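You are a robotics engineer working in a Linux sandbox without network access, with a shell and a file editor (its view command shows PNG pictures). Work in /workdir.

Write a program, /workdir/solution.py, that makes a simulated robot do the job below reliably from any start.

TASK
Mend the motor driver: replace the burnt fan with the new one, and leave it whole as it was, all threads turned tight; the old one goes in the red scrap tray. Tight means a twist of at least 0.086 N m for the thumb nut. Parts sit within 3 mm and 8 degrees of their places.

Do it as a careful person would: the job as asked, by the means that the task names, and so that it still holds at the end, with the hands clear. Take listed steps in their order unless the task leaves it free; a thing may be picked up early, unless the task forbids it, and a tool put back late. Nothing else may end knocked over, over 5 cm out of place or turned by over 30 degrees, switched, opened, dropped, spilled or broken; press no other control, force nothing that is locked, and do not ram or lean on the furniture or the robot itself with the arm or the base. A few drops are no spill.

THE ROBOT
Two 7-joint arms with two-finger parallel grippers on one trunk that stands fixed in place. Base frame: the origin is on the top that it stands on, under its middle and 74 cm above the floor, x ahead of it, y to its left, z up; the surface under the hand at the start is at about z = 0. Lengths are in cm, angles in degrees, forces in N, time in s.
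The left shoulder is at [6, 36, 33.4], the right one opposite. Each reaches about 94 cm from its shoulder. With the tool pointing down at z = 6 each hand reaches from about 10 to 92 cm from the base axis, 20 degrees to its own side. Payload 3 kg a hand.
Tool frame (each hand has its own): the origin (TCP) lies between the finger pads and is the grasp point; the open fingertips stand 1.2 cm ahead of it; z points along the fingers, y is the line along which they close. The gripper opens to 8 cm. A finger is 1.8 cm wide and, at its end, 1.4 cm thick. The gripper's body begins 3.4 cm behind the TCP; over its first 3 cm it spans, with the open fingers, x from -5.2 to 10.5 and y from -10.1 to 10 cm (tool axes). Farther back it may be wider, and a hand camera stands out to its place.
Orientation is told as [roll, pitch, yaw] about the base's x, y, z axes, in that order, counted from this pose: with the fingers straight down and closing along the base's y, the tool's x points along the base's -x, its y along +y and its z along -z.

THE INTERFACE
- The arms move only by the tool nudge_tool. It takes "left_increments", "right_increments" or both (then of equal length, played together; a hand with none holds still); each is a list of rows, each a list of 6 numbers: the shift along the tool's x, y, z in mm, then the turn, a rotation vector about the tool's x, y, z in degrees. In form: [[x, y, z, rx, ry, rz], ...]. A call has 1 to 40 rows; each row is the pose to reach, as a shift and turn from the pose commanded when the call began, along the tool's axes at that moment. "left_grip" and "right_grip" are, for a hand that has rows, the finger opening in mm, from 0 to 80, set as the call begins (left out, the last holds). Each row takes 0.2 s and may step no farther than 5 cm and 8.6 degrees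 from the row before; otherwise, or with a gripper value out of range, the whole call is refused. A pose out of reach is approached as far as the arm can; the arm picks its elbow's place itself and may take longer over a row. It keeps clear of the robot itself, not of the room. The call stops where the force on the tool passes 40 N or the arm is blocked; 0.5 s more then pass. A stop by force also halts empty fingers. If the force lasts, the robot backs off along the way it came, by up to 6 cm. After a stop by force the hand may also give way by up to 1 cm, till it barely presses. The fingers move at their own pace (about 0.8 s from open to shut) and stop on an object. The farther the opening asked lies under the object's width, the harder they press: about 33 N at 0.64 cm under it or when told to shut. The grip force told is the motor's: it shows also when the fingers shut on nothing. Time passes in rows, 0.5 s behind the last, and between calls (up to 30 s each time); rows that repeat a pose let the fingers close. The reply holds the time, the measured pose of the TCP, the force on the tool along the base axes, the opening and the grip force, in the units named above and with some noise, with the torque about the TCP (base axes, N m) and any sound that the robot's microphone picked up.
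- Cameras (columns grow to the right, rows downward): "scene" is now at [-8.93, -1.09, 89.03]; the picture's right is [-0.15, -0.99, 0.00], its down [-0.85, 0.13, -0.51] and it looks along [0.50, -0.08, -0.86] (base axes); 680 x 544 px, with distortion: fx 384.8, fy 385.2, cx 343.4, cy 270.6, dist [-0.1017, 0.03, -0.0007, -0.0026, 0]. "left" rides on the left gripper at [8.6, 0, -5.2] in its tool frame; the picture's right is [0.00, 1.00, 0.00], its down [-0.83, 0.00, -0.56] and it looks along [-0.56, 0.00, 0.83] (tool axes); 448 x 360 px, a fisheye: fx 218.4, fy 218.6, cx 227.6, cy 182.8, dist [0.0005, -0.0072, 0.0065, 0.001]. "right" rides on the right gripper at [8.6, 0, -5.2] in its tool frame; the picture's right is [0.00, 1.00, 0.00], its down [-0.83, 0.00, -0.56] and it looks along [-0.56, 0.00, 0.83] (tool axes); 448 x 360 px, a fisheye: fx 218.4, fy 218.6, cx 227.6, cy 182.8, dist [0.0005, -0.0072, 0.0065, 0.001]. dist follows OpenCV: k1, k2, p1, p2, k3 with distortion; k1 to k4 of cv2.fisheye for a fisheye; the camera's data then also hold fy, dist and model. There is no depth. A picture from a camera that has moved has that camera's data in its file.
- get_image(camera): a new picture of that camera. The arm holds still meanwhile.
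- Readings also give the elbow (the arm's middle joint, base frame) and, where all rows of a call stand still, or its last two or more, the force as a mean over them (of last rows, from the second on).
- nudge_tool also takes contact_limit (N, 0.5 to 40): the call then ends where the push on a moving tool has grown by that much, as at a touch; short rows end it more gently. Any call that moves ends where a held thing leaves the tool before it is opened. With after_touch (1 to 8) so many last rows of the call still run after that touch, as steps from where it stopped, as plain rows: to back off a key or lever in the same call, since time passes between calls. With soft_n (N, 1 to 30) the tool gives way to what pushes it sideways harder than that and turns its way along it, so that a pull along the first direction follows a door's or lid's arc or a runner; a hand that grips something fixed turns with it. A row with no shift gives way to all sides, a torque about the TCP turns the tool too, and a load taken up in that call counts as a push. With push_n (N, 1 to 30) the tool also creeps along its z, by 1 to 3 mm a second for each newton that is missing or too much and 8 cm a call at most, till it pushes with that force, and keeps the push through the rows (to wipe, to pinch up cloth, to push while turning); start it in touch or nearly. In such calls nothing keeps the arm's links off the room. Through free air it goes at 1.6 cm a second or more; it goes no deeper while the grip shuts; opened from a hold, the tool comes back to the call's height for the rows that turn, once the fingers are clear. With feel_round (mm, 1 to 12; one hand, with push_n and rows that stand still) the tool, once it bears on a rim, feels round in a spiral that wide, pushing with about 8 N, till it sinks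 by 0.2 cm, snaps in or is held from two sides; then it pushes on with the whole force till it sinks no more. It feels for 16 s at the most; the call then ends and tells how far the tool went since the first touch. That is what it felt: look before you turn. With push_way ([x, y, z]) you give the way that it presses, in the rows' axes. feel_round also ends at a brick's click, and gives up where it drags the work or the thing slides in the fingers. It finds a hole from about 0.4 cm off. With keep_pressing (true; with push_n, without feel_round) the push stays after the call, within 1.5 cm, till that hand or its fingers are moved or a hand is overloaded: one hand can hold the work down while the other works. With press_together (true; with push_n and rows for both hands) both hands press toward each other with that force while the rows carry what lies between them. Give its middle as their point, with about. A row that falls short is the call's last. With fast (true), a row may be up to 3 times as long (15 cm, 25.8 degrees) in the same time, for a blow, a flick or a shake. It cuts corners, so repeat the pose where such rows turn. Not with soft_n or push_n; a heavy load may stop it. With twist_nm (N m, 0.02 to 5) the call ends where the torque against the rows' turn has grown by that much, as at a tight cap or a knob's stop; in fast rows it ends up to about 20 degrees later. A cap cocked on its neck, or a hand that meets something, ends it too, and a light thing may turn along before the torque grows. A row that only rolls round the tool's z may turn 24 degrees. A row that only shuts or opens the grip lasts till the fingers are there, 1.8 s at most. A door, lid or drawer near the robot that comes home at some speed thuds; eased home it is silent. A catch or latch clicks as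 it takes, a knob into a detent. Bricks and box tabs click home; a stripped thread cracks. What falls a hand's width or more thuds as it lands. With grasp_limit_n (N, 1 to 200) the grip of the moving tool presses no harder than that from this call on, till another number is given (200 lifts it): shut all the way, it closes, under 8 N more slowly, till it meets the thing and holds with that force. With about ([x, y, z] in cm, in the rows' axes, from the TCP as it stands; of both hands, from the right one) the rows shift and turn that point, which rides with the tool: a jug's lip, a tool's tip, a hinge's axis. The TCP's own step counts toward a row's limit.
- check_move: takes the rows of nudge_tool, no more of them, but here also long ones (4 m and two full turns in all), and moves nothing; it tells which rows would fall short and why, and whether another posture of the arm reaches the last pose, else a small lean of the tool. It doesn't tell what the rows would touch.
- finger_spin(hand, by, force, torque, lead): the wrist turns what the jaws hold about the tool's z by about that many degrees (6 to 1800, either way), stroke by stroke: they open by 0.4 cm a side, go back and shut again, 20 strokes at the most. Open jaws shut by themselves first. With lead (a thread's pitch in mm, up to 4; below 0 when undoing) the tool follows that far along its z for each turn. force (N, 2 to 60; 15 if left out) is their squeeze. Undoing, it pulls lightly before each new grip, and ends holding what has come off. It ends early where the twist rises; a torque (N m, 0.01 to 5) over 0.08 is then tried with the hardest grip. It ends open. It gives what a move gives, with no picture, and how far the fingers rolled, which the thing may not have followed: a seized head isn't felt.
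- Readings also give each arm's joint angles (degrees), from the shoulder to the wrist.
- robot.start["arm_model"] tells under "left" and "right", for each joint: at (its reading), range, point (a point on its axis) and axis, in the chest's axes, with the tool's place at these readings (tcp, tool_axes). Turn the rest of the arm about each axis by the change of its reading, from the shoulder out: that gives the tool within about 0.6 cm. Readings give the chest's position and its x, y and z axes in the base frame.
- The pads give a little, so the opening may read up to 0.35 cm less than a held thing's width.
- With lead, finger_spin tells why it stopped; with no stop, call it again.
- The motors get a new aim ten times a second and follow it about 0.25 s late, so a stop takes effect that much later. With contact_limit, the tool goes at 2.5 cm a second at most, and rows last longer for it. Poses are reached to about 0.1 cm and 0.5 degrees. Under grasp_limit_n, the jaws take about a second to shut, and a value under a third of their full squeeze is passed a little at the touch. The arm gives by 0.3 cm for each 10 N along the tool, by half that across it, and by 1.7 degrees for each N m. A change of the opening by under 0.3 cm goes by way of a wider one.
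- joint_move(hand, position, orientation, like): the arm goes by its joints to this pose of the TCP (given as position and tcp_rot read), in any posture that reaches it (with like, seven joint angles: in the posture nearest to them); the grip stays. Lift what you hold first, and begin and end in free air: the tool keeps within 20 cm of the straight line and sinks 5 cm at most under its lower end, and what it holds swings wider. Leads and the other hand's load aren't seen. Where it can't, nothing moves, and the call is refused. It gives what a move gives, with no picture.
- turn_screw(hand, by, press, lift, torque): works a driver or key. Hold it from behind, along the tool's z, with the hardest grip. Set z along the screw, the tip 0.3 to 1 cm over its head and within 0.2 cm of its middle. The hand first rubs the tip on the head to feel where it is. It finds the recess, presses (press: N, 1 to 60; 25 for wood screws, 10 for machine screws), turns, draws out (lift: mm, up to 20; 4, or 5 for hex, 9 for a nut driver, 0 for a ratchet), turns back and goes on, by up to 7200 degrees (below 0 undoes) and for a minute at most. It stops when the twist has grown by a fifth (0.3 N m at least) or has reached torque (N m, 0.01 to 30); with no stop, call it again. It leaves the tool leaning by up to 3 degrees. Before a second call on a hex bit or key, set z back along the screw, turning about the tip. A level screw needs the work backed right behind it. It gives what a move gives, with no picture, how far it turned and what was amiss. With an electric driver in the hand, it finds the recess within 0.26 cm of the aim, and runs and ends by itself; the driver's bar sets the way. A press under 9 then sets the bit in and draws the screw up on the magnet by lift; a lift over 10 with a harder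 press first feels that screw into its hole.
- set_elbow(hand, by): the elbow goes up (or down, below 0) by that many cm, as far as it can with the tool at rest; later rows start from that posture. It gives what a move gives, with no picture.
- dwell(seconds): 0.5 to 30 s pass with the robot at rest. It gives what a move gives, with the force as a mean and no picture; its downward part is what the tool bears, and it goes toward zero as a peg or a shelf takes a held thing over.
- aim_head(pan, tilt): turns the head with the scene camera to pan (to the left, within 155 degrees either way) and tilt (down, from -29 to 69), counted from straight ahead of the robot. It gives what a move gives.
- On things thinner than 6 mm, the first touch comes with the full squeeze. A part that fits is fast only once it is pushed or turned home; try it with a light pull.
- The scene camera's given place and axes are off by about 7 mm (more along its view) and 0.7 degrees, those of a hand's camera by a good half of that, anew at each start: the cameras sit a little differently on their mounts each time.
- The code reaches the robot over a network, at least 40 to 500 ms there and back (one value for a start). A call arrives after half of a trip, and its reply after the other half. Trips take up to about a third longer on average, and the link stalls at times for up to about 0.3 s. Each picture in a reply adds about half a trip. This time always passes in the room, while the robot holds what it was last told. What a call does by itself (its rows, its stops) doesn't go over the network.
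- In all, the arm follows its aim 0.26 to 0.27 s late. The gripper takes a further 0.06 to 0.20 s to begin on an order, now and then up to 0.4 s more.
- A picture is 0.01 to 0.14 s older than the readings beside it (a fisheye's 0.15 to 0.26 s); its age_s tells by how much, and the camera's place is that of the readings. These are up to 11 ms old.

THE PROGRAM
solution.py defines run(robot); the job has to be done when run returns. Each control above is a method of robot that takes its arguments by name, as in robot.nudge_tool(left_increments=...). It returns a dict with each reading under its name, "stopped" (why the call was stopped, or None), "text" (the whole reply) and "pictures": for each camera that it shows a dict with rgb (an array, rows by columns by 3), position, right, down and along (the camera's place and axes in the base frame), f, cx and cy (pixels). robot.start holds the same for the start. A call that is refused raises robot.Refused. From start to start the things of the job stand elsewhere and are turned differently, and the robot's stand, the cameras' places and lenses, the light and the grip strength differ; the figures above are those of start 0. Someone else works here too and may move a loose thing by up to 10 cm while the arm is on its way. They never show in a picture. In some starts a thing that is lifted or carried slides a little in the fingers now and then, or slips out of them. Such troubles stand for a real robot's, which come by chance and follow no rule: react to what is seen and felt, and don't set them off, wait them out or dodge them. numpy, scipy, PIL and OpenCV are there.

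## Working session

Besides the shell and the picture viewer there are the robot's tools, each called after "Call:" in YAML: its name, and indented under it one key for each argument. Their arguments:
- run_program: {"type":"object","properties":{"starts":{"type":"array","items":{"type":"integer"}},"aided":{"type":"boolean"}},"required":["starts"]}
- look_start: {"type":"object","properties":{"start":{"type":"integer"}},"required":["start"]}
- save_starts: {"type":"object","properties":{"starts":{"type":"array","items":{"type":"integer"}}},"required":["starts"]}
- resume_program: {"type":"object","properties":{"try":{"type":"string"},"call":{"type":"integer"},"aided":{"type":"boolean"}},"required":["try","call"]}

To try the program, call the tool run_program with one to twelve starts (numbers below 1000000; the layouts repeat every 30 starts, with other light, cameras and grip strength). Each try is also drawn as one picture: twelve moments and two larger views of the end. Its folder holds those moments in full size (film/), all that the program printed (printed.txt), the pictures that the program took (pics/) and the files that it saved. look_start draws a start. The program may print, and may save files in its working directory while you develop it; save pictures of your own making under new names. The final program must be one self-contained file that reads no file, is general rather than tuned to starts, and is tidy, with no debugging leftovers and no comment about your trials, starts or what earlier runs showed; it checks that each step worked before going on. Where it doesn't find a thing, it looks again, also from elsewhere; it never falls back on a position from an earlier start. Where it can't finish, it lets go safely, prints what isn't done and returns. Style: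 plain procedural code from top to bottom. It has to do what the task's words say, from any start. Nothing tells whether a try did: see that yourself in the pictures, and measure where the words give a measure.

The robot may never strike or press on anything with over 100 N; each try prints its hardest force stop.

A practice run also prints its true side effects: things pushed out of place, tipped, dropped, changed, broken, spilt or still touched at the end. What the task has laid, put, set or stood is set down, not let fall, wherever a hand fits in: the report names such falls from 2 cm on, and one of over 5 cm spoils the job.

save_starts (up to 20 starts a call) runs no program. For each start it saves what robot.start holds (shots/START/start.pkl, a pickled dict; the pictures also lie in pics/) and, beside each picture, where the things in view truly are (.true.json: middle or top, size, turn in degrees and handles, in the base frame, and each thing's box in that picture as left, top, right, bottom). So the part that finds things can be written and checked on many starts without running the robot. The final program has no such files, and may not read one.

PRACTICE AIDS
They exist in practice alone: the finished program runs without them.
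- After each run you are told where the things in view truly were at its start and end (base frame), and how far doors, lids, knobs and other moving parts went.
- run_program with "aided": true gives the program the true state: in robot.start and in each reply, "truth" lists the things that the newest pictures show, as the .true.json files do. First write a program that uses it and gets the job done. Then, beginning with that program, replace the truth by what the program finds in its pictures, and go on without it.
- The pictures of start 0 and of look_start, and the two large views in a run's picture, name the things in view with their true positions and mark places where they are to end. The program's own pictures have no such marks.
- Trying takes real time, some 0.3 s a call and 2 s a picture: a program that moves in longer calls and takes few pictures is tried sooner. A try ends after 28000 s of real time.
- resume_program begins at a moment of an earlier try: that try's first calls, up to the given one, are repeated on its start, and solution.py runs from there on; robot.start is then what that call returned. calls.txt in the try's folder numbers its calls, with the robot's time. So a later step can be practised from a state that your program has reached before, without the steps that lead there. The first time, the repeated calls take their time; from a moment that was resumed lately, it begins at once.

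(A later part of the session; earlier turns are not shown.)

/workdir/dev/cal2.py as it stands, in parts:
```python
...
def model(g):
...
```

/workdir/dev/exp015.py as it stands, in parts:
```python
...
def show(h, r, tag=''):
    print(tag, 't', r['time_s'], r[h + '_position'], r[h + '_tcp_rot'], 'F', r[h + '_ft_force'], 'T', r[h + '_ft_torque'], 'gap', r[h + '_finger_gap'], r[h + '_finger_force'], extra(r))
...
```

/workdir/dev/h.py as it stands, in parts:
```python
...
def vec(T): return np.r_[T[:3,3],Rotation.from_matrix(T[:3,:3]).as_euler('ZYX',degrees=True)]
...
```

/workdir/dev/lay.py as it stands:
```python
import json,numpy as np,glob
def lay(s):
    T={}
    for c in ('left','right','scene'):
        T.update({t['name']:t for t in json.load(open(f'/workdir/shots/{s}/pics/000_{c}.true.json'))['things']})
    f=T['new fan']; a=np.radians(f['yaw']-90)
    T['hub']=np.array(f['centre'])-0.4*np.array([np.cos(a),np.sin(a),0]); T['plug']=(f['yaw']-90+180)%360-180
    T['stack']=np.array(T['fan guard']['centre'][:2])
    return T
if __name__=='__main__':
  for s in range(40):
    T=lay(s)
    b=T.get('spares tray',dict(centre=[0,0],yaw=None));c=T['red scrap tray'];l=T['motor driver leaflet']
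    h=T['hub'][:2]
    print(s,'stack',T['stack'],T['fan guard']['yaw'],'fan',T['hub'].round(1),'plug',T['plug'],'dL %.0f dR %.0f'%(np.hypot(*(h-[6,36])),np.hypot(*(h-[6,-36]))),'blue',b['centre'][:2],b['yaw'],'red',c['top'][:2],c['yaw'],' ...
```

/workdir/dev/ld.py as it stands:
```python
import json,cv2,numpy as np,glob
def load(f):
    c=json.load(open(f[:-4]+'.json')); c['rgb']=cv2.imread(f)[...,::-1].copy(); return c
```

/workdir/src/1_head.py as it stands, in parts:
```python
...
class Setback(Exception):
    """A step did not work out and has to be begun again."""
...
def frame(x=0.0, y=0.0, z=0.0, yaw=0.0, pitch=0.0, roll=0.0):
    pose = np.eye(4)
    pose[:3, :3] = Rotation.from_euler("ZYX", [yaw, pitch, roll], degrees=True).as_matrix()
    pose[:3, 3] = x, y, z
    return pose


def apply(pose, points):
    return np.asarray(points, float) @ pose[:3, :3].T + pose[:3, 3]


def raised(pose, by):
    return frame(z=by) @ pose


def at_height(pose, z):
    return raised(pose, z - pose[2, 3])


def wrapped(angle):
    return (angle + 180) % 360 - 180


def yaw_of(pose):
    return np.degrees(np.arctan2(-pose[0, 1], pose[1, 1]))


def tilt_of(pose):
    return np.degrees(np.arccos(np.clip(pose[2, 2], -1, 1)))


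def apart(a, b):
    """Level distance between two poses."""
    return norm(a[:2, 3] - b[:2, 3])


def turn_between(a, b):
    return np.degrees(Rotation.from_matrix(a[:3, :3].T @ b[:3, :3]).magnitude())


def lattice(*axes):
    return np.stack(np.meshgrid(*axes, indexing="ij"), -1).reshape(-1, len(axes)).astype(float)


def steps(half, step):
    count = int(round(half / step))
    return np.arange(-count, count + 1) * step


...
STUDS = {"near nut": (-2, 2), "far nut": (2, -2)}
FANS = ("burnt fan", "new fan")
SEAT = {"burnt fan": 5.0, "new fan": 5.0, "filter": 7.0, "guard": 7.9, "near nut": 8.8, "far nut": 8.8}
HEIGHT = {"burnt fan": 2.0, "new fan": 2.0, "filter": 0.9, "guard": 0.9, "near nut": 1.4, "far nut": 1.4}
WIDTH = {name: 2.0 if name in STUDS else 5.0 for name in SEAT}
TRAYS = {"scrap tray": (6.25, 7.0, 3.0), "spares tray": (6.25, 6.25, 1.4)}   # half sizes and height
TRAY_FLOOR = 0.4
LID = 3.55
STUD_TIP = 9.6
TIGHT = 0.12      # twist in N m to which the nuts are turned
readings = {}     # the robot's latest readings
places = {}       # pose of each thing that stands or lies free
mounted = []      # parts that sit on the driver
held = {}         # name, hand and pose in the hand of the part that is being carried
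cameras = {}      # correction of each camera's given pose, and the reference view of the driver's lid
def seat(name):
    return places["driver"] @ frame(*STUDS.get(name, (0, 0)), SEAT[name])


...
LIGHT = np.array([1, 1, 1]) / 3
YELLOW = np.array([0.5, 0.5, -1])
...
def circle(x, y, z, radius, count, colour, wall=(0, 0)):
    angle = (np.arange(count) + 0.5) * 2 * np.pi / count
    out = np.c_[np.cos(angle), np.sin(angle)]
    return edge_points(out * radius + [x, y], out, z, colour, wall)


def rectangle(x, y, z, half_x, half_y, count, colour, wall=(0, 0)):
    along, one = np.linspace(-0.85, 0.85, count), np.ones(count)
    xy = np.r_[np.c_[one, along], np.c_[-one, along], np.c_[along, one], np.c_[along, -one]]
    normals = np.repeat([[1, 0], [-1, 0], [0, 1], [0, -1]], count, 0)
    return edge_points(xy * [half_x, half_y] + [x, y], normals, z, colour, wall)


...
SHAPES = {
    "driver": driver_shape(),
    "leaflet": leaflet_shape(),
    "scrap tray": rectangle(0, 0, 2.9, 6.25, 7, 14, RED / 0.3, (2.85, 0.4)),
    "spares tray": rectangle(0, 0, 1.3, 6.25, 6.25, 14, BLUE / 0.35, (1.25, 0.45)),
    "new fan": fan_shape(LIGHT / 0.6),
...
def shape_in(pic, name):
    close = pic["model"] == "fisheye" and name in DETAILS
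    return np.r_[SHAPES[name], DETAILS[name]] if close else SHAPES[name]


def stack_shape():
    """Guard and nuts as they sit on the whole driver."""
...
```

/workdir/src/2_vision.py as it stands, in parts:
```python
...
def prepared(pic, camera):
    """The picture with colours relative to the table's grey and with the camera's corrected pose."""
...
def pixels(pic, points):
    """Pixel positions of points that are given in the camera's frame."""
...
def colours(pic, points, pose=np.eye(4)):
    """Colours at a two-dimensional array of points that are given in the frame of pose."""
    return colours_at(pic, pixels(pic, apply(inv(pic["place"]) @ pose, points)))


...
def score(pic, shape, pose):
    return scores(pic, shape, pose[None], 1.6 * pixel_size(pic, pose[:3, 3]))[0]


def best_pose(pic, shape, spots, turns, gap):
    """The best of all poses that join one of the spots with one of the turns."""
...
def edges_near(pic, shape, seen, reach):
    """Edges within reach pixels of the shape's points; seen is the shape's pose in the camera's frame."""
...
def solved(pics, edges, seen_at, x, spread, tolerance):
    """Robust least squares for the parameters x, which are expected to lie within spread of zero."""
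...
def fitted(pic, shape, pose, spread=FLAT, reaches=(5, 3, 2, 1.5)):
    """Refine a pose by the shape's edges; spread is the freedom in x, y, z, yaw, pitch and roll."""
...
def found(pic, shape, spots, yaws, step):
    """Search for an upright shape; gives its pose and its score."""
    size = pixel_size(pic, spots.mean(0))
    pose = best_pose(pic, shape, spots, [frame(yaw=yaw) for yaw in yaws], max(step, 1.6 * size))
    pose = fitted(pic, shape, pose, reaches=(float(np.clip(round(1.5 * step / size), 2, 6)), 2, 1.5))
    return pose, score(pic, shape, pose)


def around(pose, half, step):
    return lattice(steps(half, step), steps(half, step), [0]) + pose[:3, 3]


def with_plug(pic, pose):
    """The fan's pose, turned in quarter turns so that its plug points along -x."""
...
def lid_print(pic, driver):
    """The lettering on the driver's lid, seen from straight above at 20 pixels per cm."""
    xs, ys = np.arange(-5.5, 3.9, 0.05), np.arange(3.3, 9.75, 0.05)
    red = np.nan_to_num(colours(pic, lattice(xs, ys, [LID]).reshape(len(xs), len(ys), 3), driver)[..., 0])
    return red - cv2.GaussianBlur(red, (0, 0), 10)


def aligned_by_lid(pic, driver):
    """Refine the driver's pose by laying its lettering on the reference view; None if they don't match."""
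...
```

```bash
cd /workdir && sed -i 's/RED \/ 0.3, (2.85, 0.4))/RED \/ 0.3, (2.75, 0.45))/; s/rectangle(0, 0, 1.3, 6.25, 6.25, 14, BLUE \/ 0.35, (1.25, 0.45))/rectangle(0, 0, 1.3, 6.22, 6.22, 14, BLUE \/ 0.35, (1.25, 0.5))/' src/1_head.py
cat > src/3_room.py <<'E'
# ---------------------------------------------------------------- room for the hands

def block(pose, low, high, rounding=0.0):
    low, high = np.array(low, float), np.array(high, float)
    return inv(pose @ frame(*(low + high) / 2)), (high - low) / 2, rounding


def blocks_of(name, pose):
    if name == "driver":
        return [block(pose, (-6.4, -5, 0), (4.2, 10, LID)), block(pose, (-3.5, -2.5, 0), (2.5, 2.5, 5))]
    if name == "leaflet":
        return [block(pose @ frame(pitch=27.2), (0, -21, 0), (0.5, 21, 29.8), 0.5),
                block(pose, (11, -21, 0), (19.5, 21, 22), 0.5)]
    if name in TRAYS:
        x, y, z = TRAYS[name]
        return ([block(pose, (side * x - 0.25 * (1 + side), -y, 0), (side * x + 0.25 * (1 - side), y, z))
                 for side in (-1, 1)] +
                [block(pose, (-x, side * y - 0.25 * (1 + side), 0), (x, side * y + 0.25 * (1 - side), z))
                 for side in (-1, 1)])
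    if name in STUDS:
        return [block(pose, (-0.3, -0.3, 0.7), (0.3, 0.3, 0.7), 0.7)]
    body = [block(pose, (-2.5, -2.5, 0), (2.5, 2.5, HEIGHT[name]))]
    return body + [block(pose, (-3.3, -0.8, 0), (-2.5, 0.8, 1.6))] * (name in FANS)


def obstacles(*left_out):
    """Blocks round the robot's pole and shoulders, the things on the table and the stack."""
    blocks = [block(frame(), (-5, -5, 0), (8, 5, 90))]
    for arm in readings["arm_model"].values():
        blocks.append(block(frame(*arm["point"][0]), (0, 0, 0), (0, 0, 34), 9.8))
    for name, pose in places.items():
        if name not in left_out:
            blocks += blocks_of(name, pose)
    if "driver" in places and "stack" not in left_out:
        blocks.append(block(places["driver"], (-2.5, -2.5, 0), (2.5, 2.5, 10.2 if mounted else STUD_TIP)))
    return blocks


def distances(points, blocks):
    """Each point's distance from the nearest block; negative inside one."""
    nearest = np.full(points.shape[:-1], np.inf)
    for into, half, rounding in blocks:
        beyond = np.abs(apply(into, points)) - half
        nearest = np.minimum(nearest, norm(beyond.clip(0), axis=-1) + beyond.max(-1).clip(None, 0) - rounding)
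    return nearest


def hand_points(opening):
    x, side, out, z = lattice([-0.9, 0, 0.9], [-1, 1], [0, 0.33, 0.66, 1], [-1.2, -0.6, 0, 0.8, 1.7, 2.6]).T
    fingers = np.c_[x, side * (opening / 2 + out * (1.4 + 0.24 * (z + 1.2))), z]
    body = lattice(steps(3.2, 1.6), steps(10.1, 1.2625), [3.4, 6.5, 10])
    camera = lattice([-10.5, -8.5, -6.5, -4.5, 5.2], [-2.2, 0, 2.2], [3.4, 6.5, 10])
    wrist = np.vstack([circle(0, 0, z, 5.3, 10, LIGHT)[:, :3] for z in (12, 16, 20, 24)])
    return np.vstack([fingers, body, camera, wrist])


def part_points(name):
    if name in STUDS:
        return np.r_[circle(0, 0, 0, 0.5, 8, LIGHT), circle(0, 0, 0.5, 1, 8, LIGHT), circle(0, 0, 1.4, 1, 8, LIGHT)][:, :3]
    body = lattice(steps(2.5, 0.5), steps(2.5, 0.5), [0, HEIGHT[name]])
    return np.r_[body, lattice([-3.3], [-0.8, 0.8], [0, 1.6])] if name in FANS else body


def floor_under(points):
    """Height of what lies under each point: the table, a tray's floor or the driver's lid."""
    floor = np.zeros(points.shape[:-1])
    for name, (x, y, _) in TRAYS.items():
        if name in places:
            floor[(np.abs(apply(inv(places[name]), points))[..., :2] < [x, y]).all(-1)] = TRAY_FLOOR
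    on_driver = apply(inv(places["driver"] @ frame(-0.8, 2.5)), points)
    floor[(np.abs(on_driver)[..., :2] < [5, 7.5]).all(-1)] = LID
    return floor


# ---------------------------------------------------------------- moving the arms

HOVER = 13.0
PARKED = {"left": frame(10, 78, 48, 90), "right": frame(42, -26, 54)}


def hand_at(hand, angles):
    arm = readings["arm_model"][hand]
    turns = Rotation.from_rotvec(np.array(arm["axis"]) * (angles - np.array(arm["at"]))[:, None], degrees=True)
    turn, spot = np.eye(3), np.array(readings["chest position"])
    for joint, point in zip(turns.as_matrix(), np.array(arm["point"])):
        turn, spot = turn @ joint, spot + turn @ (point - joint @ point)
    pose = np.eye(4)
    pose[:3, :3], pose[:3, 3] = turn @ np.array(arm["tool_axes"]).T * [-1, 1, -1], spot + turn @ arm["tcp"]
    return pose


def posture(hand, pose):
    """Joint angles that reach the pose with the elbow straight up; None where there are none."""
    arm = readings["arm_model"][hand]
    low, high = np.delete(arm["range"], 2, 0).T + [[5], [-5]]
    x, y = pose[:2, 3] - arm["point"][0][:2]
    bearing, side = np.degrees(np.arctan2(y, x)), arm["axis"][0][2]
    guess = [side * bearing, 10, 120, 0, 50, wrapped(side * (bearing - yaw_of(pose)) + 45) - 45]

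    def miss(angles):
        error = inv(pose) @ hand_at(hand, np.insert(angles, 2, 0))
        return np.r_[error[:3, 3], Rotation.from_matrix(error[:3, :3]).as_rotvec(degrees=True)]

    best = least_squares(miss, np.clip(guess, low + 1, high - 1), bounds=(low, high), max_nfev=25, xtol=1e-4, ftol=1e-3)
    return np.insert(best.x, 2, 0) if norm(best.fun) < 0.1 else None


def noted(reply):
    readings.update(reply)
    return reply


def hand_pose(hand):
    return frame(*readings[hand + "_position"], *readings[hand + "_tcp_rot"][::-1])


def gap(hand):
    return readings[hand + "_finger_gap"]


def nudge(robot, hand, rows, **options):
    return noted(robot.nudge_tool(**{hand + "_increments": np.array(rows, float).tolist()}, **options))


def set_grip(robot, hand, opening):
    nudge(robot, hand, np.zeros((2, 6)), **{hand + "_grip": 10.0 * opening})


def rows_to(hand, goal, step):
    change = inv(hand_pose(hand)) @ goal
    shift, turn = change[:3, 3] * [-1, 1, -1], Rotation.from_matrix(change[:3, :3]).as_rotvec(degrees=True) * [-1, 1, -1]
    count = int(np.clip(np.ceil(max(norm(shift) / step, norm(turn) / 6)), 1, 40))
    return np.outer(np.arange(1, count + 1) / count, np.r_[10 * shift, turn])


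def glide(robot, hand, goal, step=0.5, touch=6.0):
    """Move a short way in a straight line; tells whether the hand got there without a touch."""
    return not nudge(robot, hand, rows_to(hand, goal, step), contact_limit=touch)["stopped"]


def rise(robot, hand, z):
    if z > hand_pose(hand)[2, 3] + 0.2:
        nudge(robot, hand, rows_to(hand, at_height(hand_pose(hand), z), 2.0))


def swing(robot, hand, goal, angles):
    orientation = Rotation.from_matrix(goal[:3, :3]).as_euler("xyz", degrees=True)
    try:
        noted(robot.joint_move(hand=hand, position=goal[:3, 3].tolist(), orientation=orientation.tolist(),
                               like=[float(angle) for angle in angles]))
    except robot.Refused as refusal:
        raise Setback(f"the {hand} arm finds no way: {refusal}") from None
    if norm(hand_pose(hand)[:3, 3] - goal[:3, 3]) > 1:
        raise Setback(f"the {hand} arm was stopped on its way")


def way_is_clear(hand, postures):
    """Whether hand and load keep off everything while the joints turn from one posture to the next."""
    points = hand_points(gap(hand))
    if held and held["hand"] == hand:
        points = np.r_[points, apply(held["pose"], part_points(held["name"]))]
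    blocks = obstacles()
    for begin, end in zip(postures, postures[1:]):
        way = np.linspace(begin, end, 3 + int(np.abs(end - begin).max() / 3))
        swept = np.array([apply(hand_at(hand, angles), points) for angles in way])
        room = np.minimum(distances(swept, blocks), swept[..., 2]).min(1)
        if room.min() < min(1.5, room[0] - 0.2, room[-1] - 0.2) or room[-1] < 0:
            return False
    return True


def travel(robot, hand, goal):
    """Bring the hand to goal by the lowest way that is clear."""
    start = hand_pose(hand)
    ways = [[goal]] + [[at_height(pose, z) for pose in (start, goal) if pose[2, 3] < z - 1] + [goal]
                       for z in (15, 19, 25, 32, 40)]
    for way in ways:
        postures = [posture(hand, pose) for pose in way]
        if all(angles is not None for angles in postures):
            if way_is_clear(hand, [np.array(readings[hand + "_joint angles"])] + postures):
                for pose, angles in zip(way, postures):
                    swing(robot, hand, pose, angles)
                return
    raise Setback(f"the {hand} hand has no clear way")


def settle(robot, hand, goal):
    """Repeat a short move until the hand stands over goal to within a third of a millimetre."""
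    for attempt in range(8):
        swing(robot, hand, raised(goal, 0.15 * (attempt % 2)), readings[hand + "_joint angles"])
        if apart(hand_pose(hand), goal) < 0.03 + 0.003 * attempt:
            return


def park(robot, hand):
    if norm(hand_pose(hand)[:3, 3] - PARKED[hand][:3, 3]) > 2:
        rise(robot, hand, HOVER)
        travel(robot, hand, at_height(hand_pose(hand), max(hand_pose(hand)[2, 3], 38)))
        travel(robot, hand, PARKED[hand])


def make_way(robot, hand):
    park(robot, "right" if hand == "left" else "left")


E
cat > src/4_look.py <<'E'
# ---------------------------------------------------------------- looking for things

OVERVIEW = frame(4.6, 3, HOVER)
TABLE = (np.array([2, -50]), np.array([62, 52]))


def picture(robot, camera):
    noted(robot.dwell(seconds=0.5))
    return prepared(robot.get_image(camera=camera)["pictures"][camera], camera)


def table_spots(step):
    return lattice(*(np.arange(low, high, step) for low, high in zip(*TABLE)), [0])


def has_colours(pic, name, pose):
    """Whether the middle and the rim of the top face have the colours of this part."""
    top = HEIGHT[name]
    middle = circle(0, 0, top, 0.6 if name in STUDS else 0.8, 16, LIGHT)[:, :3]
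    rim = np.tile(np.r_[lattice([-2.3, 2.3], [-1.45, 1.45], [top]), lattice([-1.45, 1.45], [-2.3, 2.3], [top])], (2, 1))
    middle, rim = np.median(np.nan_to_num(colours(pic, np.array([middle, rim]), pose)), axis=1)
    if name == "new fan":
        return middle[2] > 0.75 and rim @ LIGHT < 0.7 * (middle @ LIGHT)
    if name == "burnt fan":
        return middle @ YELLOW > 0.1 and middle[2] < 0.75 and rim @ YELLOW < 0.3
    if name == "filter":
        return rim[2] > 0.7 and middle[0] < 0.8 * rim[0]
    return (rim if name == "guard" else middle) @ YELLOW > 0.3


def in_sight(pic, name, spots):
    """The spots, set on what lies under them, where the part would have room and would show."""
    spots = np.c_[spots[:, :2], floor_under(spots)]
    blocks = obstacles(name, *TRAYS)
    tops = spots + [0, 0, HEIGHT[name]]
    good = np.isfinite(colours(pic, tops[None])[0, :, 0]) & (distances(tops, blocks) > 0.6)
    good[good] = distances(np.linspace(tops[good], pic["place"][:3, 3], 24)[1:16], obstacles(name, *TRAYS)).min(0) > 0
    return spots[good]


def spotted(pic, name, spots, step):
    """The pose of a part that stands upright at one of the spots, or None."""
    spots = in_sight(pic, name, spots)
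    if len(spots) == 0:
        return None
    pose, value = found(pic, shape_in(pic, name), spots, [0] if name in STUDS else range(-45, 45, 10), step)
    if value < 0.5 or not has_colours(pic, name, pose):
        return None
    if name in FANS:
        return with_plug(pic, pose)
    return like(pose, places.get(name, places["driver"]))


def like(pose, model):
    """The square part's pose, turned in quarter turns to lie most like model."""
    return min((pose @ frame(yaw=yaw) for yaw in (0, 90, 180, 270)), key=lambda option: turn_between(option, model))


def recognised(pic, name):
    """Bring a part's place up to date from a close picture; tells whether it was seen."""
    for half, step in ((1.5, 0.15), (13, 0.25)):
        pose = spotted(pic, name, around(places[name], half, step), step)
        if pose is not None:
            places[name] = pose
            return True
    return False


def tray_seen(pic, name):
    """Bring a tray's place up to date from a close picture; tells whether it was seen."""
    pose, value = found(pic, SHAPES[name], around(places[name], 1, 0.25), yaw_of(places[name]) + steps(3, 3), 0.25)
    if value > 0.3:
        places[name] = pose
    return value > 0.3


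def survey(pic, names):
    """Find the large things in a picture of the scene camera; gives those that don't show."""
    guard = rectangle(0, 0, 8.8, 2.5, 2.5, 12, YELLOW / 0.4, (0.9, 0))
    searches = {"driver": (range(-24, 25, 8), 0.6), "leaflet": (range(-40, 41, 5), 1.0),
                "scrap tray": (range(-90, 90, 10), 1.0), "spares tray": (range(-45, 45, 10), 1.0)}
    missing = []
    for name in names:
        yaws, step = searches[name]
        shape = np.r_[SHAPES[name], guard] if name == "driver" else SHAPES[name]
        spots = table_spots(step)
        if name == "spares tray":
            spots = spots[distances(spots, obstacles(name, *SEAT)) > 4]
        pose, value = found(pic, shape, spots, yaws, step)
        if value > 0.45:
            places[name] = pose
        else:
            missing.append(name)
    return missing


def scene_pictures(robot):
    """Pictures of the scene camera from several sides, with the arms out of the way."""
    pan, tilt = readings["head pan, tilt"]
    park(robot, "right")
    park(robot, "left")
    yield picture(robot, "scene")
    for turn in (-25, 25, 0):
        noted(robot.aim_head(pan=pan + turn, tilt=tilt))
        yield picture(robot, "scene")


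def survey_again(robot, names):
    for pic in scene_pictures(robot):
        names = survey(pic, names)
        if not names:
            return
    raise Setback("the " + " and the ".join(names) + " can't be found")


def lookouts(robot):
    """Pictures that cover the table: from the head, and then from the left hand."""
    yield from scene_pictures(robot)
    for x, y, yaw in ((42, 24, 0), (40, 0, 0), (32, -24, 0), (28, -22, -150), (28, 0, -180), (36, 26, -180)):
        try:
            travel(robot, "left", frame(x, y, 30, yaw))
        except Setback:
            continue
        yield picture(robot, "left")


def search(robot, name):
    """Look all over the table for a part that is not where it was expected."""
    for pic in lookouts(robot):
        pose = spotted(pic, name, table_spots(0.35), 0.35)
        if pose is not None:
            places[name] = pose
            return
    raise Setback(f"the {name} can't be found")


def calibrate(robot, hand):
    """Look at the driver from several sides, and fit both its place and the camera's true seat."""
    side = -1 if hand == "left" else 1
    shape = stack_shape() if len(mounted) == 5 else SHAPES["driver"]
    start, pics, edges = places["driver"], [], []
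    make_way(robot, hand)
    for yaw, ahead, z in ((0, 4.6, 19), (0, 0, 13), (90, 2, 13), (180, 0, 13), (180, 4.6, 14), (0, 4.6, 13)):
        try:
            travel(robot, hand, start @ frame(yaw=side * yaw) @ frame(ahead, 0, z))
        except Setback:
            continue
        pic = picture(robot, hand)
        if not pics:
            start = found(pic, SHAPES["driver"], around(start, 11, 0.3), yaw_of(start) + steps(6, 3), 0.3)[0]
        pose, value = found(pic, shape, around(start, 1.4, 0.1), [yaw_of(start)], 0.1)
        if value > 0.4:
            pose = fitted(pic, shape, pose, (0.5, 0.5, 0.5, 2, 1, 1), (3, 2))
            pics.append(pic)
            edges.append(edges_near(pic, shape, inv(pic["place"]) @ pose, 1.5))
    if len(pics) < 3:
        raise Setback(f"the {hand} camera doesn't see the driver")

    def seen_at(x, pic):
        return inv(pic["place"] @ frame(*x[3:])) @ start @ frame(x[0], x[1], 0, x[2])

    spread = np.array([1, 1, 2, 0.4, 0.4, 0.4, 0.5, 0.5, 0.5])
    x = solved(pics, edges, seen_at, solved(pics, edges, seen_at, np.zeros(9), spread, 5), spread, 0.5)
    x = solved(pics, [edges_near(pic, shape, seen_at(x, pic), 1.5) for pic in pics], seen_at, x, spread, 0.4)
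    cameras[hand] = frame(*x[3:])
    return start @ frame(x[0], x[1], 0, x[2])


def measure_driver(robot):
    """Bring the driver's place up to date; gives the picture that shows its lid and its stack."""
    make_way(robot, "left")
    for _ in range(4):
        before = places["driver"]
        travel(robot, "left", before @ OVERVIEW)
        pic = picture(robot, "left")
        pose = aligned_by_lid(pic, before)
        if pose is None:
            pose, value = found(pic, SHAPES["driver"], around(before, 11, 0.3), yaw_of(before) + steps(30, 3), 0.3)
            if value > 0.4:
                places["driver"] = pose
            else:
                survey_again(robot, ["driver"])
            continue
        places["driver"] = pose
        if apart(pose, before) < 0.4:
            return pic
    raise Setback("the driver's place can't be measured")


def is_seated(pic, name):
    """Whether the picture shows this part as the top of the stack, lying flat on its seat."""
    shape = shape_in(pic, name)
    pose = fitted(pic, shape, seat(name), (0.2, 0.2, 0.3, 3, 3, 3), (3, 2, 1.5))
    off = inv(seat(name)) @ pose
    return (score(pic, shape, pose) > 0.4 and has_colours(pic, name, pose)
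            and norm(off[:3, 3]) < 0.28 and turn_between(off, frame()) < 4)


def is_bare(pic, pose):
    """Whether nothing lies on the table round this pose."""
    patch = np.nan_to_num(colours(pic, lattice(steps(3, 0.25), steps(4.5, 0.25), [0]).reshape(25, 37, 3), pose), nan=1)
    jumps = np.abs(patch[2:, 2:] - patch[:-2, 2:]).max(2) + np.abs(patch[2:, 2:] - patch[2:, :-2]).max(2)
    return (jumps > 0.3).mean() < 0.02


def set_up(robot):
    """Find the things of the job and calibrate the left hand's camera on the driver."""
    first = prepared(robot.start["pictures"]["scene"], "scene")
    missing = survey(first, ["driver", "leaflet", "scrap tray", "spares tray"])
    for hand in PARKED:
        rise(robot, hand, 38)
    if set(missing) - {"spares tray"}:
        survey_again(robot, set(missing) - {"spares tray"})
    fan = spotted(first, "new fan", table_spots(0.4), 0.4)
    if fan is not None:
        places["new fan"] = fan
    driver = calibrate(robot, "left")
    error = frame(*(driver[:3, 3] - places["driver"][:3, 3]))
    if apart(error, frame()) < 4:
        cameras["scene"] = inv(first["place"]) @ error @ first["place"]
        places.update({name: error @ pose for name, pose in places.items()})
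    places["driver"] = driver
    travel(robot, "left", driver @ OVERVIEW)
    cameras["lid"] = lid_print(picture(robot, "left"), driver)


E
cat > src/5_job.py <<'E'
# ---------------------------------------------------------------- handling the parts

def level_grip(name):
    """The hand's pose on an upright part, with the fingertips just above the part's underside."""
    return frame(z=1.7 if name in FANS else 1.45 if name in STUDS else 1.4)


def grips(name):
    """Ways to hold a part: cost, the hand's pose in the part's frame, and the opening to come with."""
    core = HEIGHT[name] - (1.0 if name in FANS else 0.45)
    for yaw, lean, extra, spare in itertools.product(range(0, 360, 15 if name in STUDS else 90),
                                                     (0, 15, -15, 30, -30), (0, 0.3, 0.9), (1.2, 0.6)):
        depth = level_grip(name)[2, 3] - core + extra
        if depth > 0.2 + HEIGHT[name] - core + 0.45:
            continue
        across_plug = name in FANS and yaw % 180 == 90
        grip = frame(z=core, yaw=yaw) @ frame(pitch=lean) @ frame(z=depth)
        cost = 3 * (lean != 0) + abs(lean) / 15 + 5 * across_plug + 1.5 * extra + 0.5 * (spare < 1)
        if name not in STUDS:
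            cost += 0.3 * (yaw != 0) + 4 * (yaw == 90)
        yield cost, grip, WIDTH[name] + spare + 1.6 * across_plug


def grip_room(name, pose, grip, opening, blocks):
    """The room that the open hand has round itself at this grip."""
    points = apply(pose @ grip, hand_points(opening))
    return distances(points, blocks).min() if points[:, 2].min() > floor_under(pose[None, :3, 3])[0] + 0.1 else -1


def best_grip(name, refused):
    """Hand, grip and opening for a part that lies free; the left hand is preferred."""
    pose, blocks, options = places[name], obstacles(name), []
    for cost, grip, opening in grips(name):
        room = grip_room(name, pose, grip, opening, blocks)
        if room > 0.1:
            cost += 4 * max(0, 0.8 - room) + abs(yaw_of(pose @ grip)) / 900
            options += [(cost, "left", grip, opening), (cost + 8, "right", grip, opening)]
    unreachable = list(refused)
    for _, hand, grip, opening in sorted(options, key=lambda option: option[0]):
        goal = pose @ grip
        if any(hand == other and turn_between(goal, tried) < 7 for other, tried in unreachable):
            continue
        if posture(hand, goal) is not None and posture(hand, hover_over(goal)) is not None:
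            if distances(apply(hover_over(goal), hand_points(opening)), blocks).min() > 0.1:
                return hand, grip, opening
        unreachable.append((hand, goal))
    raise Setback(f"no hand reaches the {name}")


def hover_over(goal):
    return at_height(goal, max(HOVER, goal[2, 3] + 3.5))


def in_hand(pic, hand, name, guess):
    """The held part's pose in the hand as the picture shows it, or None."""
    tool, shape = hand_pose(hand), shape_in(pic, name)
    spots = apply(tool, lattice(steps(1.6, 0.1), [0], steps(0.8, 0.1)) + guess[:3, 3])
    turns = [frame(*-(tool @ guess)[:3, 3]) @ tool @ guess @ frame(pitch=pitch) for pitch in steps(24, 4)]
    for start in (tool @ guess, None):
        start = best_pose(pic, shape, spots, turns, 0.1) if start is None else start
        pose = fitted(pic, shape, start, (0.3, 0.1, 0.2, 1, 3, 1), (3, 2, 1.5))
        if score(pic, shape, pose) > 0.9 * held.get("score", 0.4):
            break
    return inv(tool) @ pose, score(pic, shape, pose)


def take_hold(robot, hand, name, pose):
    """Note the part between the shut fingers, whose pose was measured before they shut."""
    guess = inv(hand_pose(hand)) @ pose
    if name in STUDS:
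        guess = guess @ frame(yaw=-yaw_of(guess))
    guess = frame(y=-guess[1, 3]) @ guess @ frame(yaw=-wrapped(4 * yaw_of(guess)) / 4)
    pic = picture(robot, hand)
    shape = shape_in(pic, name)
    guess = inv(hand_pose(hand)) @ fitted(pic, shape, hand_pose(hand) @ guess, (0.2, 0.1, 0, 1, 0, 0), (3, 2, 1.5))
    seen, value = in_hand(pic, hand, name, guess)
    held.update(name=name, hand=hand, pose=guess, seen=seen, score=value, width=gap(hand))
    places.pop(name, None)


def check_hold(pic=None):
    """Make sure that the part is still held, and follow it where it has slid in the fingers."""
    name, hand = held["name"], held["hand"]
    if gap(hand) < held["width"] - 0.5:
        held.clear()
        raise Setback(f"the {name} has slipped out of the fingers")
    if pic is not None:
        seen, value = in_hand(pic, hand, name, held["seen"])
        slide = seen @ inv(held["seen"])
        if value > 0.35 and (norm(seen[:3, 3] - held["seen"][:3, 3]) > 0.05 or turn_between(slide, frame()) > 2):
            held.update(pose=slide @ held["pose"], seen=seen)


def carrying_to(pose):
    """The hand's pose that brings the held part to this pose."""
    return pose @ inv(held["pose"])


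def close_on(robot, hand, name, pose):
    set_grip(robot, hand, 0)
    if not WIDTH[name] - 0.35 < gap(hand) < WIDTH[name] + 0.9 * (name in FANS) + 0.15:
        set_grip(robot, hand, min(gap(hand) + 1.2, 8))
        raise Setback(f"the fingers missed the {name}")
    take_hold(robot, hand, name, pose)


def hover_for_grip(robot, name):
    """Bring a hand over the free part, and make sure from there of the part's place and of the grip."""
    refused = []
    for _ in range(12):
        if name not in places:
            search(robot, name)
        hand, grip, opening = best_grip(name, refused)
        if hand not in cameras:
            calibrate(robot, hand)
        make_way(robot, hand)
        goal = places[name] @ grip
        try:
            travel(robot, hand, hover_over(goal))
        except Setback:
            refused.append((hand, goal))
            continue
        set_grip(robot, hand, opening)
        pic = picture(robot, hand)
        for tray in TRAYS.keys() & places.keys():
            if apart(places[tray], goal) < 16:
                tray_seen(pic, tray)
        if not recognised(pic, name):
            del places[name]
            continue
        choice, grip, opening = best_grip(name, refused)
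        goal = places[name] @ grip
        if choice == hand and apart(goal, hand_pose(hand)) < 1.5 and turn_between(goal, hand_pose(hand)) < 8:
            rows = rows_to(hand, goal, 5).tolist()
            if "every row is in reach" in robot.check_move(**{hand + "_increments": rows})["text"]:
                return hand, grip, opening
            refused.append((hand, goal))
    raise Setback(f"no hand gets over the {name}")


def pick_up(robot, name):
    hand, grip, opening = hover_for_grip(robot, name)
    pose = places[name]
    if abs(gap(hand) - opening) > 0.3:
        set_grip(robot, hand, opening)
    travel(robot, hand, raised(pose @ grip, HEIGHT[name] + 0.8))
    pic = picture(robot, hand)
    close = fitted(pic, shape_in(pic, name), pose)
    if score(pic, shape_in(pic, name), close) < 0.45 or apart(close, pose) > 0.5:
        raise Setback(f"the {name} has been moved")
    places[name] = pose = pose @ frame(*(inv(pose) @ close)[:2, 3]) if name in STUDS else close
    settle(robot, hand, raised(pose @ grip, HEIGHT[name] + 0.3))
    if not glide(robot, hand, pose @ grip, 0.3, 4) and hand_pose(hand)[2, 3] > (pose @ grip)[2, 3] + 0.3:
        raise Setback(f"the fingers met something beside the {name}")
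    close_on(robot, hand, name, pose)
    glide(robot, hand, raised(hand_pose(hand), 3), touch=15)
    check_hold()


def resting_places(name):
    """Poses at which the held part could be set down, nearest first."""
    here = hand_pose(held["hand"]) @ held["pose"]
    if name == "burnt fan":
        options = lattice(steps(2, 1), steps(2, 1), [TRAY_FLOOR], range(0, 360, 30))
        poses = [places["scrap tray"] @ frame(*option) for option in options]
        costs = norm(options[:, :2], axis=1) + [turn_between(pose, here) / 100 for pose in poses]
    else:
        spots = table_spots(2)
        spots = spots[(distances(spots + [0, 0, 0.5], obstacles()) > WIDTH[name] / 2 + 4) & (floor_under(spots) == 0)
                      & (spots[:, 0] > 12) & (spots[:, 1] > -30) & (spots[:, 1] < 42)]
        poses = [frame(*spot, yaw_of(places["driver"]) + yaw) for spot in spots for yaw in (0, 90, 180, 270)]
        costs = [apart(pose, places["driver"]) + 0.3 * apart(pose, here) + turn_between(pose, here) / 15 for pose in poses]
    return [poses[index] for index in np.argsort(costs)]


def resting_place(name, refused):
    """The nearest place where the held part can be set down, and picked up again by the left hand."""
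    blocks, hand, grip = obstacles(), held["hand"], inv(held["pose"])
    margin = 0.6 if name == "burnt fan" else 1.5
    for pose in resting_places(name):
        if any(apart(pose, other) < reach and turn_between(pose, other) < turn for other, reach, turn in refused):
            continue
        uses = [[(hand, grip, held["width"] + 1)]]
        if name != "burnt fan":
            uses.append([("left", frame(yaw=yaw) @ level_grip(name), WIDTH[name] + 1.2) for yaw in (0, 180)])
        if distances(apply(pose, part_points(name)), blocks).min() < margin:
            continue
        if all(any(distances(apply(pose @ way, hand_points(opening)), blocks).min() > margin
                   and reaches(user, pose @ way) for user, way, opening in ways) for ways in uses):
            return pose
    raise Setback(f"there is no room for the {name}")


def reaches(hand, goal):
    """Whether the arm works at ease at this pose and above it."""
    shoulder = frame(*readings["arm_model"][hand]["point"][0])
    return 31 < apart(goal, shoulder) < 78 and posture(hand, goal) is not None and posture(hand, hover_over(goal)) is not None


def hover_for_rest(robot):
    """Carry the held part over a place that is seen to be free for it."""
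    name, hand, refused = held["name"], held["hand"], []
    for _ in range(10):
        pose = resting_place(name, refused)
        try:
            travel(robot, hand, hover_over(carrying_to(pose)))
        except Setback:
            refused.append((pose, 2.5, 20))
            continue
        check_hold()
        pic = picture(robot, hand)
        check_hold(pic)
        if name == "burnt fan":
            before = places["scrap tray"]
            if not tray_seen(pic, "scrap tray"):
                survey_again(robot, ["scrap tray"])
            elif apart(before, places["scrap tray"]) < 1.5:
                return places["scrap tray"] @ inv(before) @ pose
        elif is_bare(pic, pose @ frame(yaw=-yaw_of(held["pose"]))):
            return pose
        else:
            refused.append((pose, 7, 360))
    raise Setback(f"no free place is reached with the {name}")


def let_go(robot):
    hand = held["hand"]
    set_grip(robot, hand, min(held["width"] + 1.1, 8))
    held.clear()
    glide(robot, hand, raised(hand_pose(hand), 3), touch=15)


def put_down(robot):
    """Set the held part down: the burnt fan in the scrap tray, any other on the table."""
    name, hand = held["name"], held["hand"]
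    pose = hover_for_rest(robot)
    travel(robot, hand, raised(carrying_to(pose), 3.2 if name == "burnt fan" else 2))
    check_hold(picture(robot, hand))
    if not glide(robot, hand, raised(carrying_to(pose), 0.5), touch=4):
        raise Setback(f"the {name} met something on its way down")
    glide(robot, hand, raised(carrying_to(pose), -0.6), 0.08, 2.5)
    check_hold()
    let_go(robot)
    places[name] = pose
    travel(robot, hand, hover_over(hand_pose(hand)))
    if not recognised(picture(robot, hand), name):
        del places[name]
        raise Setback(f"the {name} doesn't stand where it was put")


# ---------------------------------------------------------------- the steps of the job

def spin(robot, by, **options):
    """Turn the nut between the fingers; gives the reason why the turning ended."""
    return noted(robot.finger_spin(hand="left", by=by, lead=np.copysign(0.7, by), **options))["stopped"] or ""


def reach_onto_stack(robot, name, grip):
    """Bring the open fingers round a part that sits on the driver."""
    goal = seat(name) @ grip
    set_grip(robot, "left", WIDTH[name] + 1.2)
    travel(robot, "left", at_height(goal, HOVER))
    settle(robot, "left", raised(goal, HEIGHT[name] + 0.3))
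    if not glide(robot, "left", goal, 0.3, 4):
        raise Setback(f"the fingers met something beside the {name}")


def unscrew(robot, name):
    measure_driver(robot)
    reach_onto_stack(robot, name, level_grip(name))
    for _ in range(6):
        reason = spin(robot, -1800, force=35)
        if "come off" in reason:
            take_hold(robot, "left", name, hand_pose("left") @ inv(level_grip(name)))
            return
        if reason:
            break
    raise Setback(f"the {name} doesn't come off: {reason}")


def take_off(robot, name):
    """Take the top part off the driver and set it down."""
    if name in mounted:
        if name in STUDS:
            unscrew(robot, name)
        else:
            if not is_seated(measure_driver(robot), name):
                raise Setback(f"the {name} is not seen on the driver")
            reach_onto_stack(robot, name, level_grip(name))
            close_on(robot, "left", name, seat(name))
        if not glide(robot, "left", carrying_to(at_height(hand_pose("left") @ held["pose"], STUD_TIP + 1.5)), 0.3, 12):
            raise Setback(f"the {name} sticks on the studs")
        mounted.remove(name)
        check_hold()
    elif not held:
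        if name not in places:
            search(robot, name)
        if name != "burnt fan" and places[name][2, 3] < LID / 2:
            return
        pick_up(robot, name)
    put_down(robot)


def fit_to_mount():
    """Whether the left hand holds the part so that it can go on the studs."""
    name, pose = held["name"], held["pose"]
    quarter = round(yaw_of(pose) / 90) % 4
    return (held["hand"] == "left" and tilt_of(pose) < 6 and abs(pose[0, 3]) < 1.5
            and quarter != 3 and not (name in FANS and quarter == 1))


def press(robot, rows, force, **options):
    """Let the hand creep straight down till it pushes with this force; gives the held part's height."""
    down = hand_pose("left")[2, :3] * [1, -1, 1]
    nudge(robot, "left", np.zeros((rows, 6)), push_n=force, push_way=down.tolist(), **options)
    check_hold()
    return (hand_pose("left") @ held["pose"])[2, 3]


def slip_over_studs(robot, name):
    """Lower the held part over the studs: a plate down to its seat, a nut to the start of its thread."""
    check_hold(measure_driver(robot))
    entry = at_height(seat(name), STUD_TIP + 0.25)
    travel(robot, "left", raised(carrying_to(entry), 1.6))
    check_hold(picture(robot, "left"))
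    if not fit_to_mount():
        raise Setback(f"the {name} has slid too far in the fingers")
    settle(robot, "left", carrying_to(entry))
    bottom = STUD_TIP - 0.25 if name in STUDS else SEAT[name] + 0.12
    height = press(robot, 6 + int(3.5 * (STUD_TIP - SEAT[name])), 4)
    if height > STUD_TIP - 0.2:
        height = press(robot, 3, 5, feel_round=3)
    for _ in range(2):
        if bottom < height < STUD_TIP - 0.2:
            height = press(robot, 15, 8)
    if height > bottom:
        glide(robot, "left", raised(carrying_to(entry), 1.6), 0.3, 15)
        raise Setback(f"the {name} doesn't go down on the studs")


def tighten(robot, name):
    for _ in range(6):
        reason = spin(robot, 1800, force=20, torque=TIGHT)
        if "twist" in reason:
            return
        if reason:
            break
    raise Setback(f"the {name} doesn't turn tight: {reason}")


def put_on(robot, name):
    """Fetch a part and fix it in its place on the driver."""
    for _ in range(4):
        if not held:
            pick_up(robot, name)
        if fit_to_mount():
            break
        put_down(robot)
    else:
        raise Setback(f"the {name} can't be gripped the right way")
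    slip_over_studs(robot, name)
    mounted.append(name)
    if name in STUDS:
        held.clear()
        tighten(robot, name)
        glide(robot, "left", at_height(hand_pose("left"), HOVER), touch=15)
    else:
        let_go(robot)
        if not is_seated(measure_driver(robot), name):
            raise Setback(f"the {name} doesn't sit right")


JOB = ([(take_off, name) for name in ("near nut", "far nut", "guard", "filter", "burnt fan")]
       + [(put_on, name) for name in ("new fan", "filter", "guard", "far nut", "near nut")])


def back_off(robot):
    for hand in PARKED:
        if hand_pose(hand)[2, 3] < HOVER:
            glide(robot, hand, at_height(hand_pose(hand), HOVER), touch=15)


def run(robot):
    noted(robot.start)
    mounted[:] = ["burnt fan", "filter", "guard", *STUDS]
    set_up(robot)
    for step, name in JOB:
        for _ in range(4):
            try:
                step(robot, name)
                break
            except Setback as setback:
                print(f"Trying again: {setback}.")
                back_off(robot)
        else:
            print("Not done:", step.__name__, name)
            return
    park(robot, "left")
    print("The driver is mended.")
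E
cat > dev/t5.py <<'E'
exec(open('dev/h.py').read())
for s in range(int(sys.argv[1]),int(sys.argv[2])):
    st=pickle.load(open(f'shots/{s}/start.pkl','rb')); readings.update(st); places.clear(); held.clear(); mounted[:]=['burnt fan']; L=lay(s)
    p=prepared(st['pictures']['scene'],'scene'); t=time.time()
    miss=survey(p,["driver", "leaflet", "scrap tray", "spares tray"])
    fan=spotted(p,'new fan',table_spots(0.4),0.4); t=time.time()-t
    err=frame(*(L['stack']-places['driver'][:2,3]))
    places.update({n:err@T for n,T in places.items()})
    out='%d %s plug %s t%.0f'%(s,miss,None if fan is None else (round(wrapped(yaw_of(fan)+180-L['plug'])),round(norm((err@fan)[:3,3]-L['hub']+[0,0,1]),1)),t)
    places['new fan']=frame(*(L['hub']-[0,0,1]),L['plug']+180); mounted.clear()
    t=time.time()
    try:
        h,g,o=best_grip('new fan',[]); out+=' %s grip %s open %.1f room %.1f'%(h,vec(g).round(1),o,grip_room('new fan',places['new fan'],g,o,obstacles('new fan')))
        held.update(name='new fan',hand=h,pose=inv(g),width=5)
        if not fit_to_mount():
            T=places.pop('new fan')@g; readings[h+'_position']=T[:3,3]; readings[h+'_tcp_rot']=vec(T)[3:][::-1]
            out+=' rest %s'%vec(resting_place('new fan',[]))[[0,1,3]].round()
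    except Setback as e: out+=str(e)
    print(out,'t%.0f'%(time.time()-t),flush=True)
E
(python3 dev/t5.py 0 15 > /tmp/o1 2>&1 & python3 dev/t5.py 15 30 > /tmp/o2 2>&1; wait); cat /tmp/o1 /tmp/o2
```

```text
Traceback (most recent call last):
  File "/workdir/dev/t5.py", line 6, in <module>
    fan=spotted(p,'new fan',table_spots(0.4),0.4); t=time.time()-t
  File "/workdir/src/4_look.py", line 43, in spotted
    spots = in_sight(pic, name, spots)
  File "/workdir/src/4_look.py", line 36, in in_sight
    good = np.isfinite(colours(pic, tops[None])[0, :, 0]) & (distances(tops, blocks) > 0.6)
                       ~~~~~~~^^^^^^^^^^^^^^^^^
  File "/workdir/src/2_vision.py", line 42, in colours
    return colours_at(pic, pixels(pic, apply(inv(pic["place"]) @ pose, points)))
  File "/workdir/src/2_vision.py", line 37, in colours_at
    return cv2.remap(pic["image"], uv.astype(np.float32), None, cv2.INTER_LINEAR, borderValue=(np.nan,) * 3)
           ~~~~~~~~~^^^^^^^^^^^^^^^^^^^^^^^^^^^^^^^^^^^^^^^^^^^^^^^^^^^^^^^^^^^^^^^^^^^^^^^^^^^^^^^^^^^^^^^^
cv2.error: OpenCV(4.12.0) /io/opencv/modules/imgproc/src/imgwarp.cpp:1713: error: (-215:Assertion failed) dst.cols < SHRT_MAX && dst.rows < SHRT_MAX && src.cols < SHRT_MAX && src.rows < SHRT_MAX in function 'remap'

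Traceback (most recent call last):
  File "/workdir/dev/t5.py", line 6, in <module>
    fan=spotted(p,'new fan',table_spots(0.4),0.4); t=time.time()-t
  File "/workdir/src/4_look.py", line 43, in spotted
    spots = in_sight(pic, name, spots)
  File "/workdir/src/4_look.py", line 36, in in_sight
    good = np.isfinite(colours(pic, tops[None])[0, :, 0]) & (distances(tops, blocks) > 0.6)
                       ~~~~~~~^^^^^^^^^^^^^^^^^
  File "/workdir/src/2_vision.py", line 42, in colours
    return colours_at(pic, pixels(pic, apply(inv(pic["place"]) @ pose, points)))
  File "/workdir/src/2_vision.py", line 37, in colours_at
    return cv2.remap(pic["image"], uv.astype(np.float32), None, cv2.INTER_LINEAR, borderValue=(np.nan,) * 3)
           ~~~~~~~~~^^^^^^^^^^^^^^^^^^^^^^^^^^^^^^^^^^^^^^^^^^^^^^^^^^^^^^^^^^^^^^^^^^^^^^^^^^^^^^^^^^^^^^^^
cv2.error: OpenCV(4.12.0) /io/opencv/modules/imgproc/src/imgwarp.cpp:1713: error: (-215:Assertion failed) dst.cols < SHRT_MAX && dst.rows < SHRT_MAX && src.cols < SHRT_MAX && src.rows < SHRT_MAX in function 'remap'
```

```bash
cd /workdir && python3 - <<'E'
s=open('src/4_look.py').read()
a=s.index('    good = np.isfinite(colours'); b=s.index('def spotted')
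s=s[:a]+'''    eye = pic["place"][:3, 3]
    rays = (eye - tops) / norm(eye - tops, axis=1)[:, None]
    middle = np.array([pic["cx"], pic["cy"]])
    good = (rays @ pic["place"][:3, 2] < -0.5) & (distances(tops, blocks) > 0.6)
    good &= (np.abs(pixels(pic, apply(inv(pic["place"]), tops)) - middle) < 0.95 * middle).all(1)
    for reach in (1.5, 3, 5, 7, 9, 12, 15, 18, 22, 26):
        good[good] = (distances(tops[good] + reach * rays[good], blocks) > 0) | (norm(eye - tops[good], axis=1) < reach)
    return spots[good]


'''+s[b:]
open('src/4_look.py','w').write(s)
E
(python3 dev/t5.py 0 15 > /tmp/o1 2>&1 & python3 dev/t5.py 15 30 > /tmp/o2 2>&1; wait); cat /tmp/o1 /tmp/o2
```

```text
0 [] plug (0, np.float64(0.1)) t24 left grip [ -0.4   0.    2.5 180.   15.    0. ] open 6.2 room 0.9 rest [ 14. -12. 180.] t3
1 [] plug (0, np.float64(0.4)) t26 right grip [  0.    0.    2.6 180.    0.    0. ] open 6.2 room 0.4 rest [ 36.  18. -90.] t3
2 [] plug (1, np.float64(0.2)) t15 left grip [0.  0.  1.7 0.  0.  0. ] open 6.2 room 1.7 t1
3 [] plug (0, np.float64(0.3)) t18 left grip [  0.    0.    1.7 -90.    0.    0. ] open 7.8 room 0.7 rest [36. -4. 87.] t1
4 [] plug (-1, np.float64(0.1)) t16 left grip [ -0.   -0.2   1.7 -90.   15.    0. ] open 7.8 room 0.7 rest [40. 34. 90.] t4
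5 [] plug (0, np.float64(0.1)) t17 left grip [0.  0.  1.7 0.  0.  0. ] open 6.2 room 1.6 t1
6 [] plug (1, np.float64(0.6)) t24 right grip [0.  0.  1.7 0.  0.  0. ] open 6.2 room 3.6 rest [ 36. -14.   1.] t9
7 [] plug (0, np.float64(0.2)) t15 right grip [0.  0.  1.7 0.  0.  0. ] open 5.6 room 0.8 rest [ 16.  -4. 180.] t2
8 [] plug (0, np.float64(0.4)) t22 right grip [  0.2  -0.    1.7 180.  -15.    0. ] open 6.2 room 0.4 rest [ 44.  32. -89.] t3
9 [] plug (-1, np.float64(0.3)) t17 left grip [0.  0.  1.7 0.  0.  0. ] open 6.2 room 1.6 t1
10 [] plug (1, np.float64(0.3)) t18 right grip [0.  0.  1.7 0.  0.  0. ] open 6.2 room 0.7 rest [38. 28. 87.] t5
11 [] plug (0, np.float64(0.2)) t19 right grip [ -0.2   0.    1.7   0.  -15.    0. ] open 6.2 room 0.5 rest [ 38. -22. 177.] t3
12 [] plug (1, np.float64(0.6)) t17 left grip [ -0.3   0.    1.6 180.   30.    0. ] open 6.2 room 0.8 rest [24. -6. 90.] t2
13 [] plug (1, np.float64(0.9)) t21 left grip [0.  0.  1.7 0.  0.  0. ] open 6.2 room 1.1 t1
14 [] plug (0, np.float64(0.2)) t16 left grip [ 0.   0.4  2.5 90.  15.  -0. ] open 7.8 room 0.9 rest [ 20.  -2. -91.] t2
15 [] plug (0, np.float64(0.2)) t24 left grip [0.  0.  1.7 0.  0.  0. ] open 6.2 room 1.9 t1
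16 [] plug (1, np.float64(0.2)) t21 left grip [  0.    0.    1.7 180.    0.    0. ] open 6.2 room 0.9 t1
17 [] plug (1, np.float64(0.2)) t14 left grip [ -0.3   0.    2.    0.  -15.    0. ] open 6.2 room 0.9 rest [  18.   -8. -178.] t3
18 [] plug (2, np.float64(0.5)) t15 left grip [  0.    0.2   1.7 -90.  -15.    0. ] open 7.8 room 1.6 rest [40. 18.  1.] t2
19 [] plug (0, np.float64(0.1)) t17 left grip [ -0.5   0.    1.9 180.   30.    0. ] open 6.2 room 0.8 rest [ 48.  24. -89.] t4
20 [] plug (-2, np.float64(0.3)) t19 right grip [0.  0.  2.6 0.  0.  0. ] open 6.2 room 0.4 rest [38. 24.  1.] t3
21 [] plug (0, np.float64(0.2)) t19 right grip [0. 0. 2. 0. 0. 0.] open 5.6 room 0.6 rest [32. 14.  1.] t2
22 [] plug (1, np.float64(0.2)) t22 left grip [0.  0.  1.7 0.  0.  0. ] open 6.2 room 0.4 t1
23 [] plug (0, np.float64(0.1)) t15 left grip [ 0.3  0.   1.6  0.  30.   0. ] open 6.2 room 0.7 rest [38. 18.  1.] t5
24 [] plug (0, np.float64(0.2)) t20 right grip [ 0.2  0.   1.7  0.  15.   0. ] open 6.2 room 0.4 rest [36. -4. -1.] t2
25 [] plug (1, np.float64(0.4)) t15 left grip [  0.    0.    1.7 180.    0.    0. ] open 6.2 room 0.8 t1
26 [] plug (-1, np.float64(0.4)) t18 right grip [  0.    0.    2.6 180.    0.    0. ] open 6.2 room 0.4 rest [ 34.  18. 178.] t4
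27 [] plug (0, np.float64(0.7)) t18 left grip [0.  0.  1.7 0.  0.  0. ] open 6.2 room 0.2 t1
28 [] plug (0, np.float64(0.2)) t17 right grip [  0.    0.    1.7 180.    0.    0. ] open 6.2 room 1.6 rest [16. -4. -3.] t2
29 [] plug (2, np.float64(0.0)) t17 right grip [0.  0.  1.7 0.  0.  0. ] open 6.2 room 1.7 rest [  16.    4. -180.] t3
```

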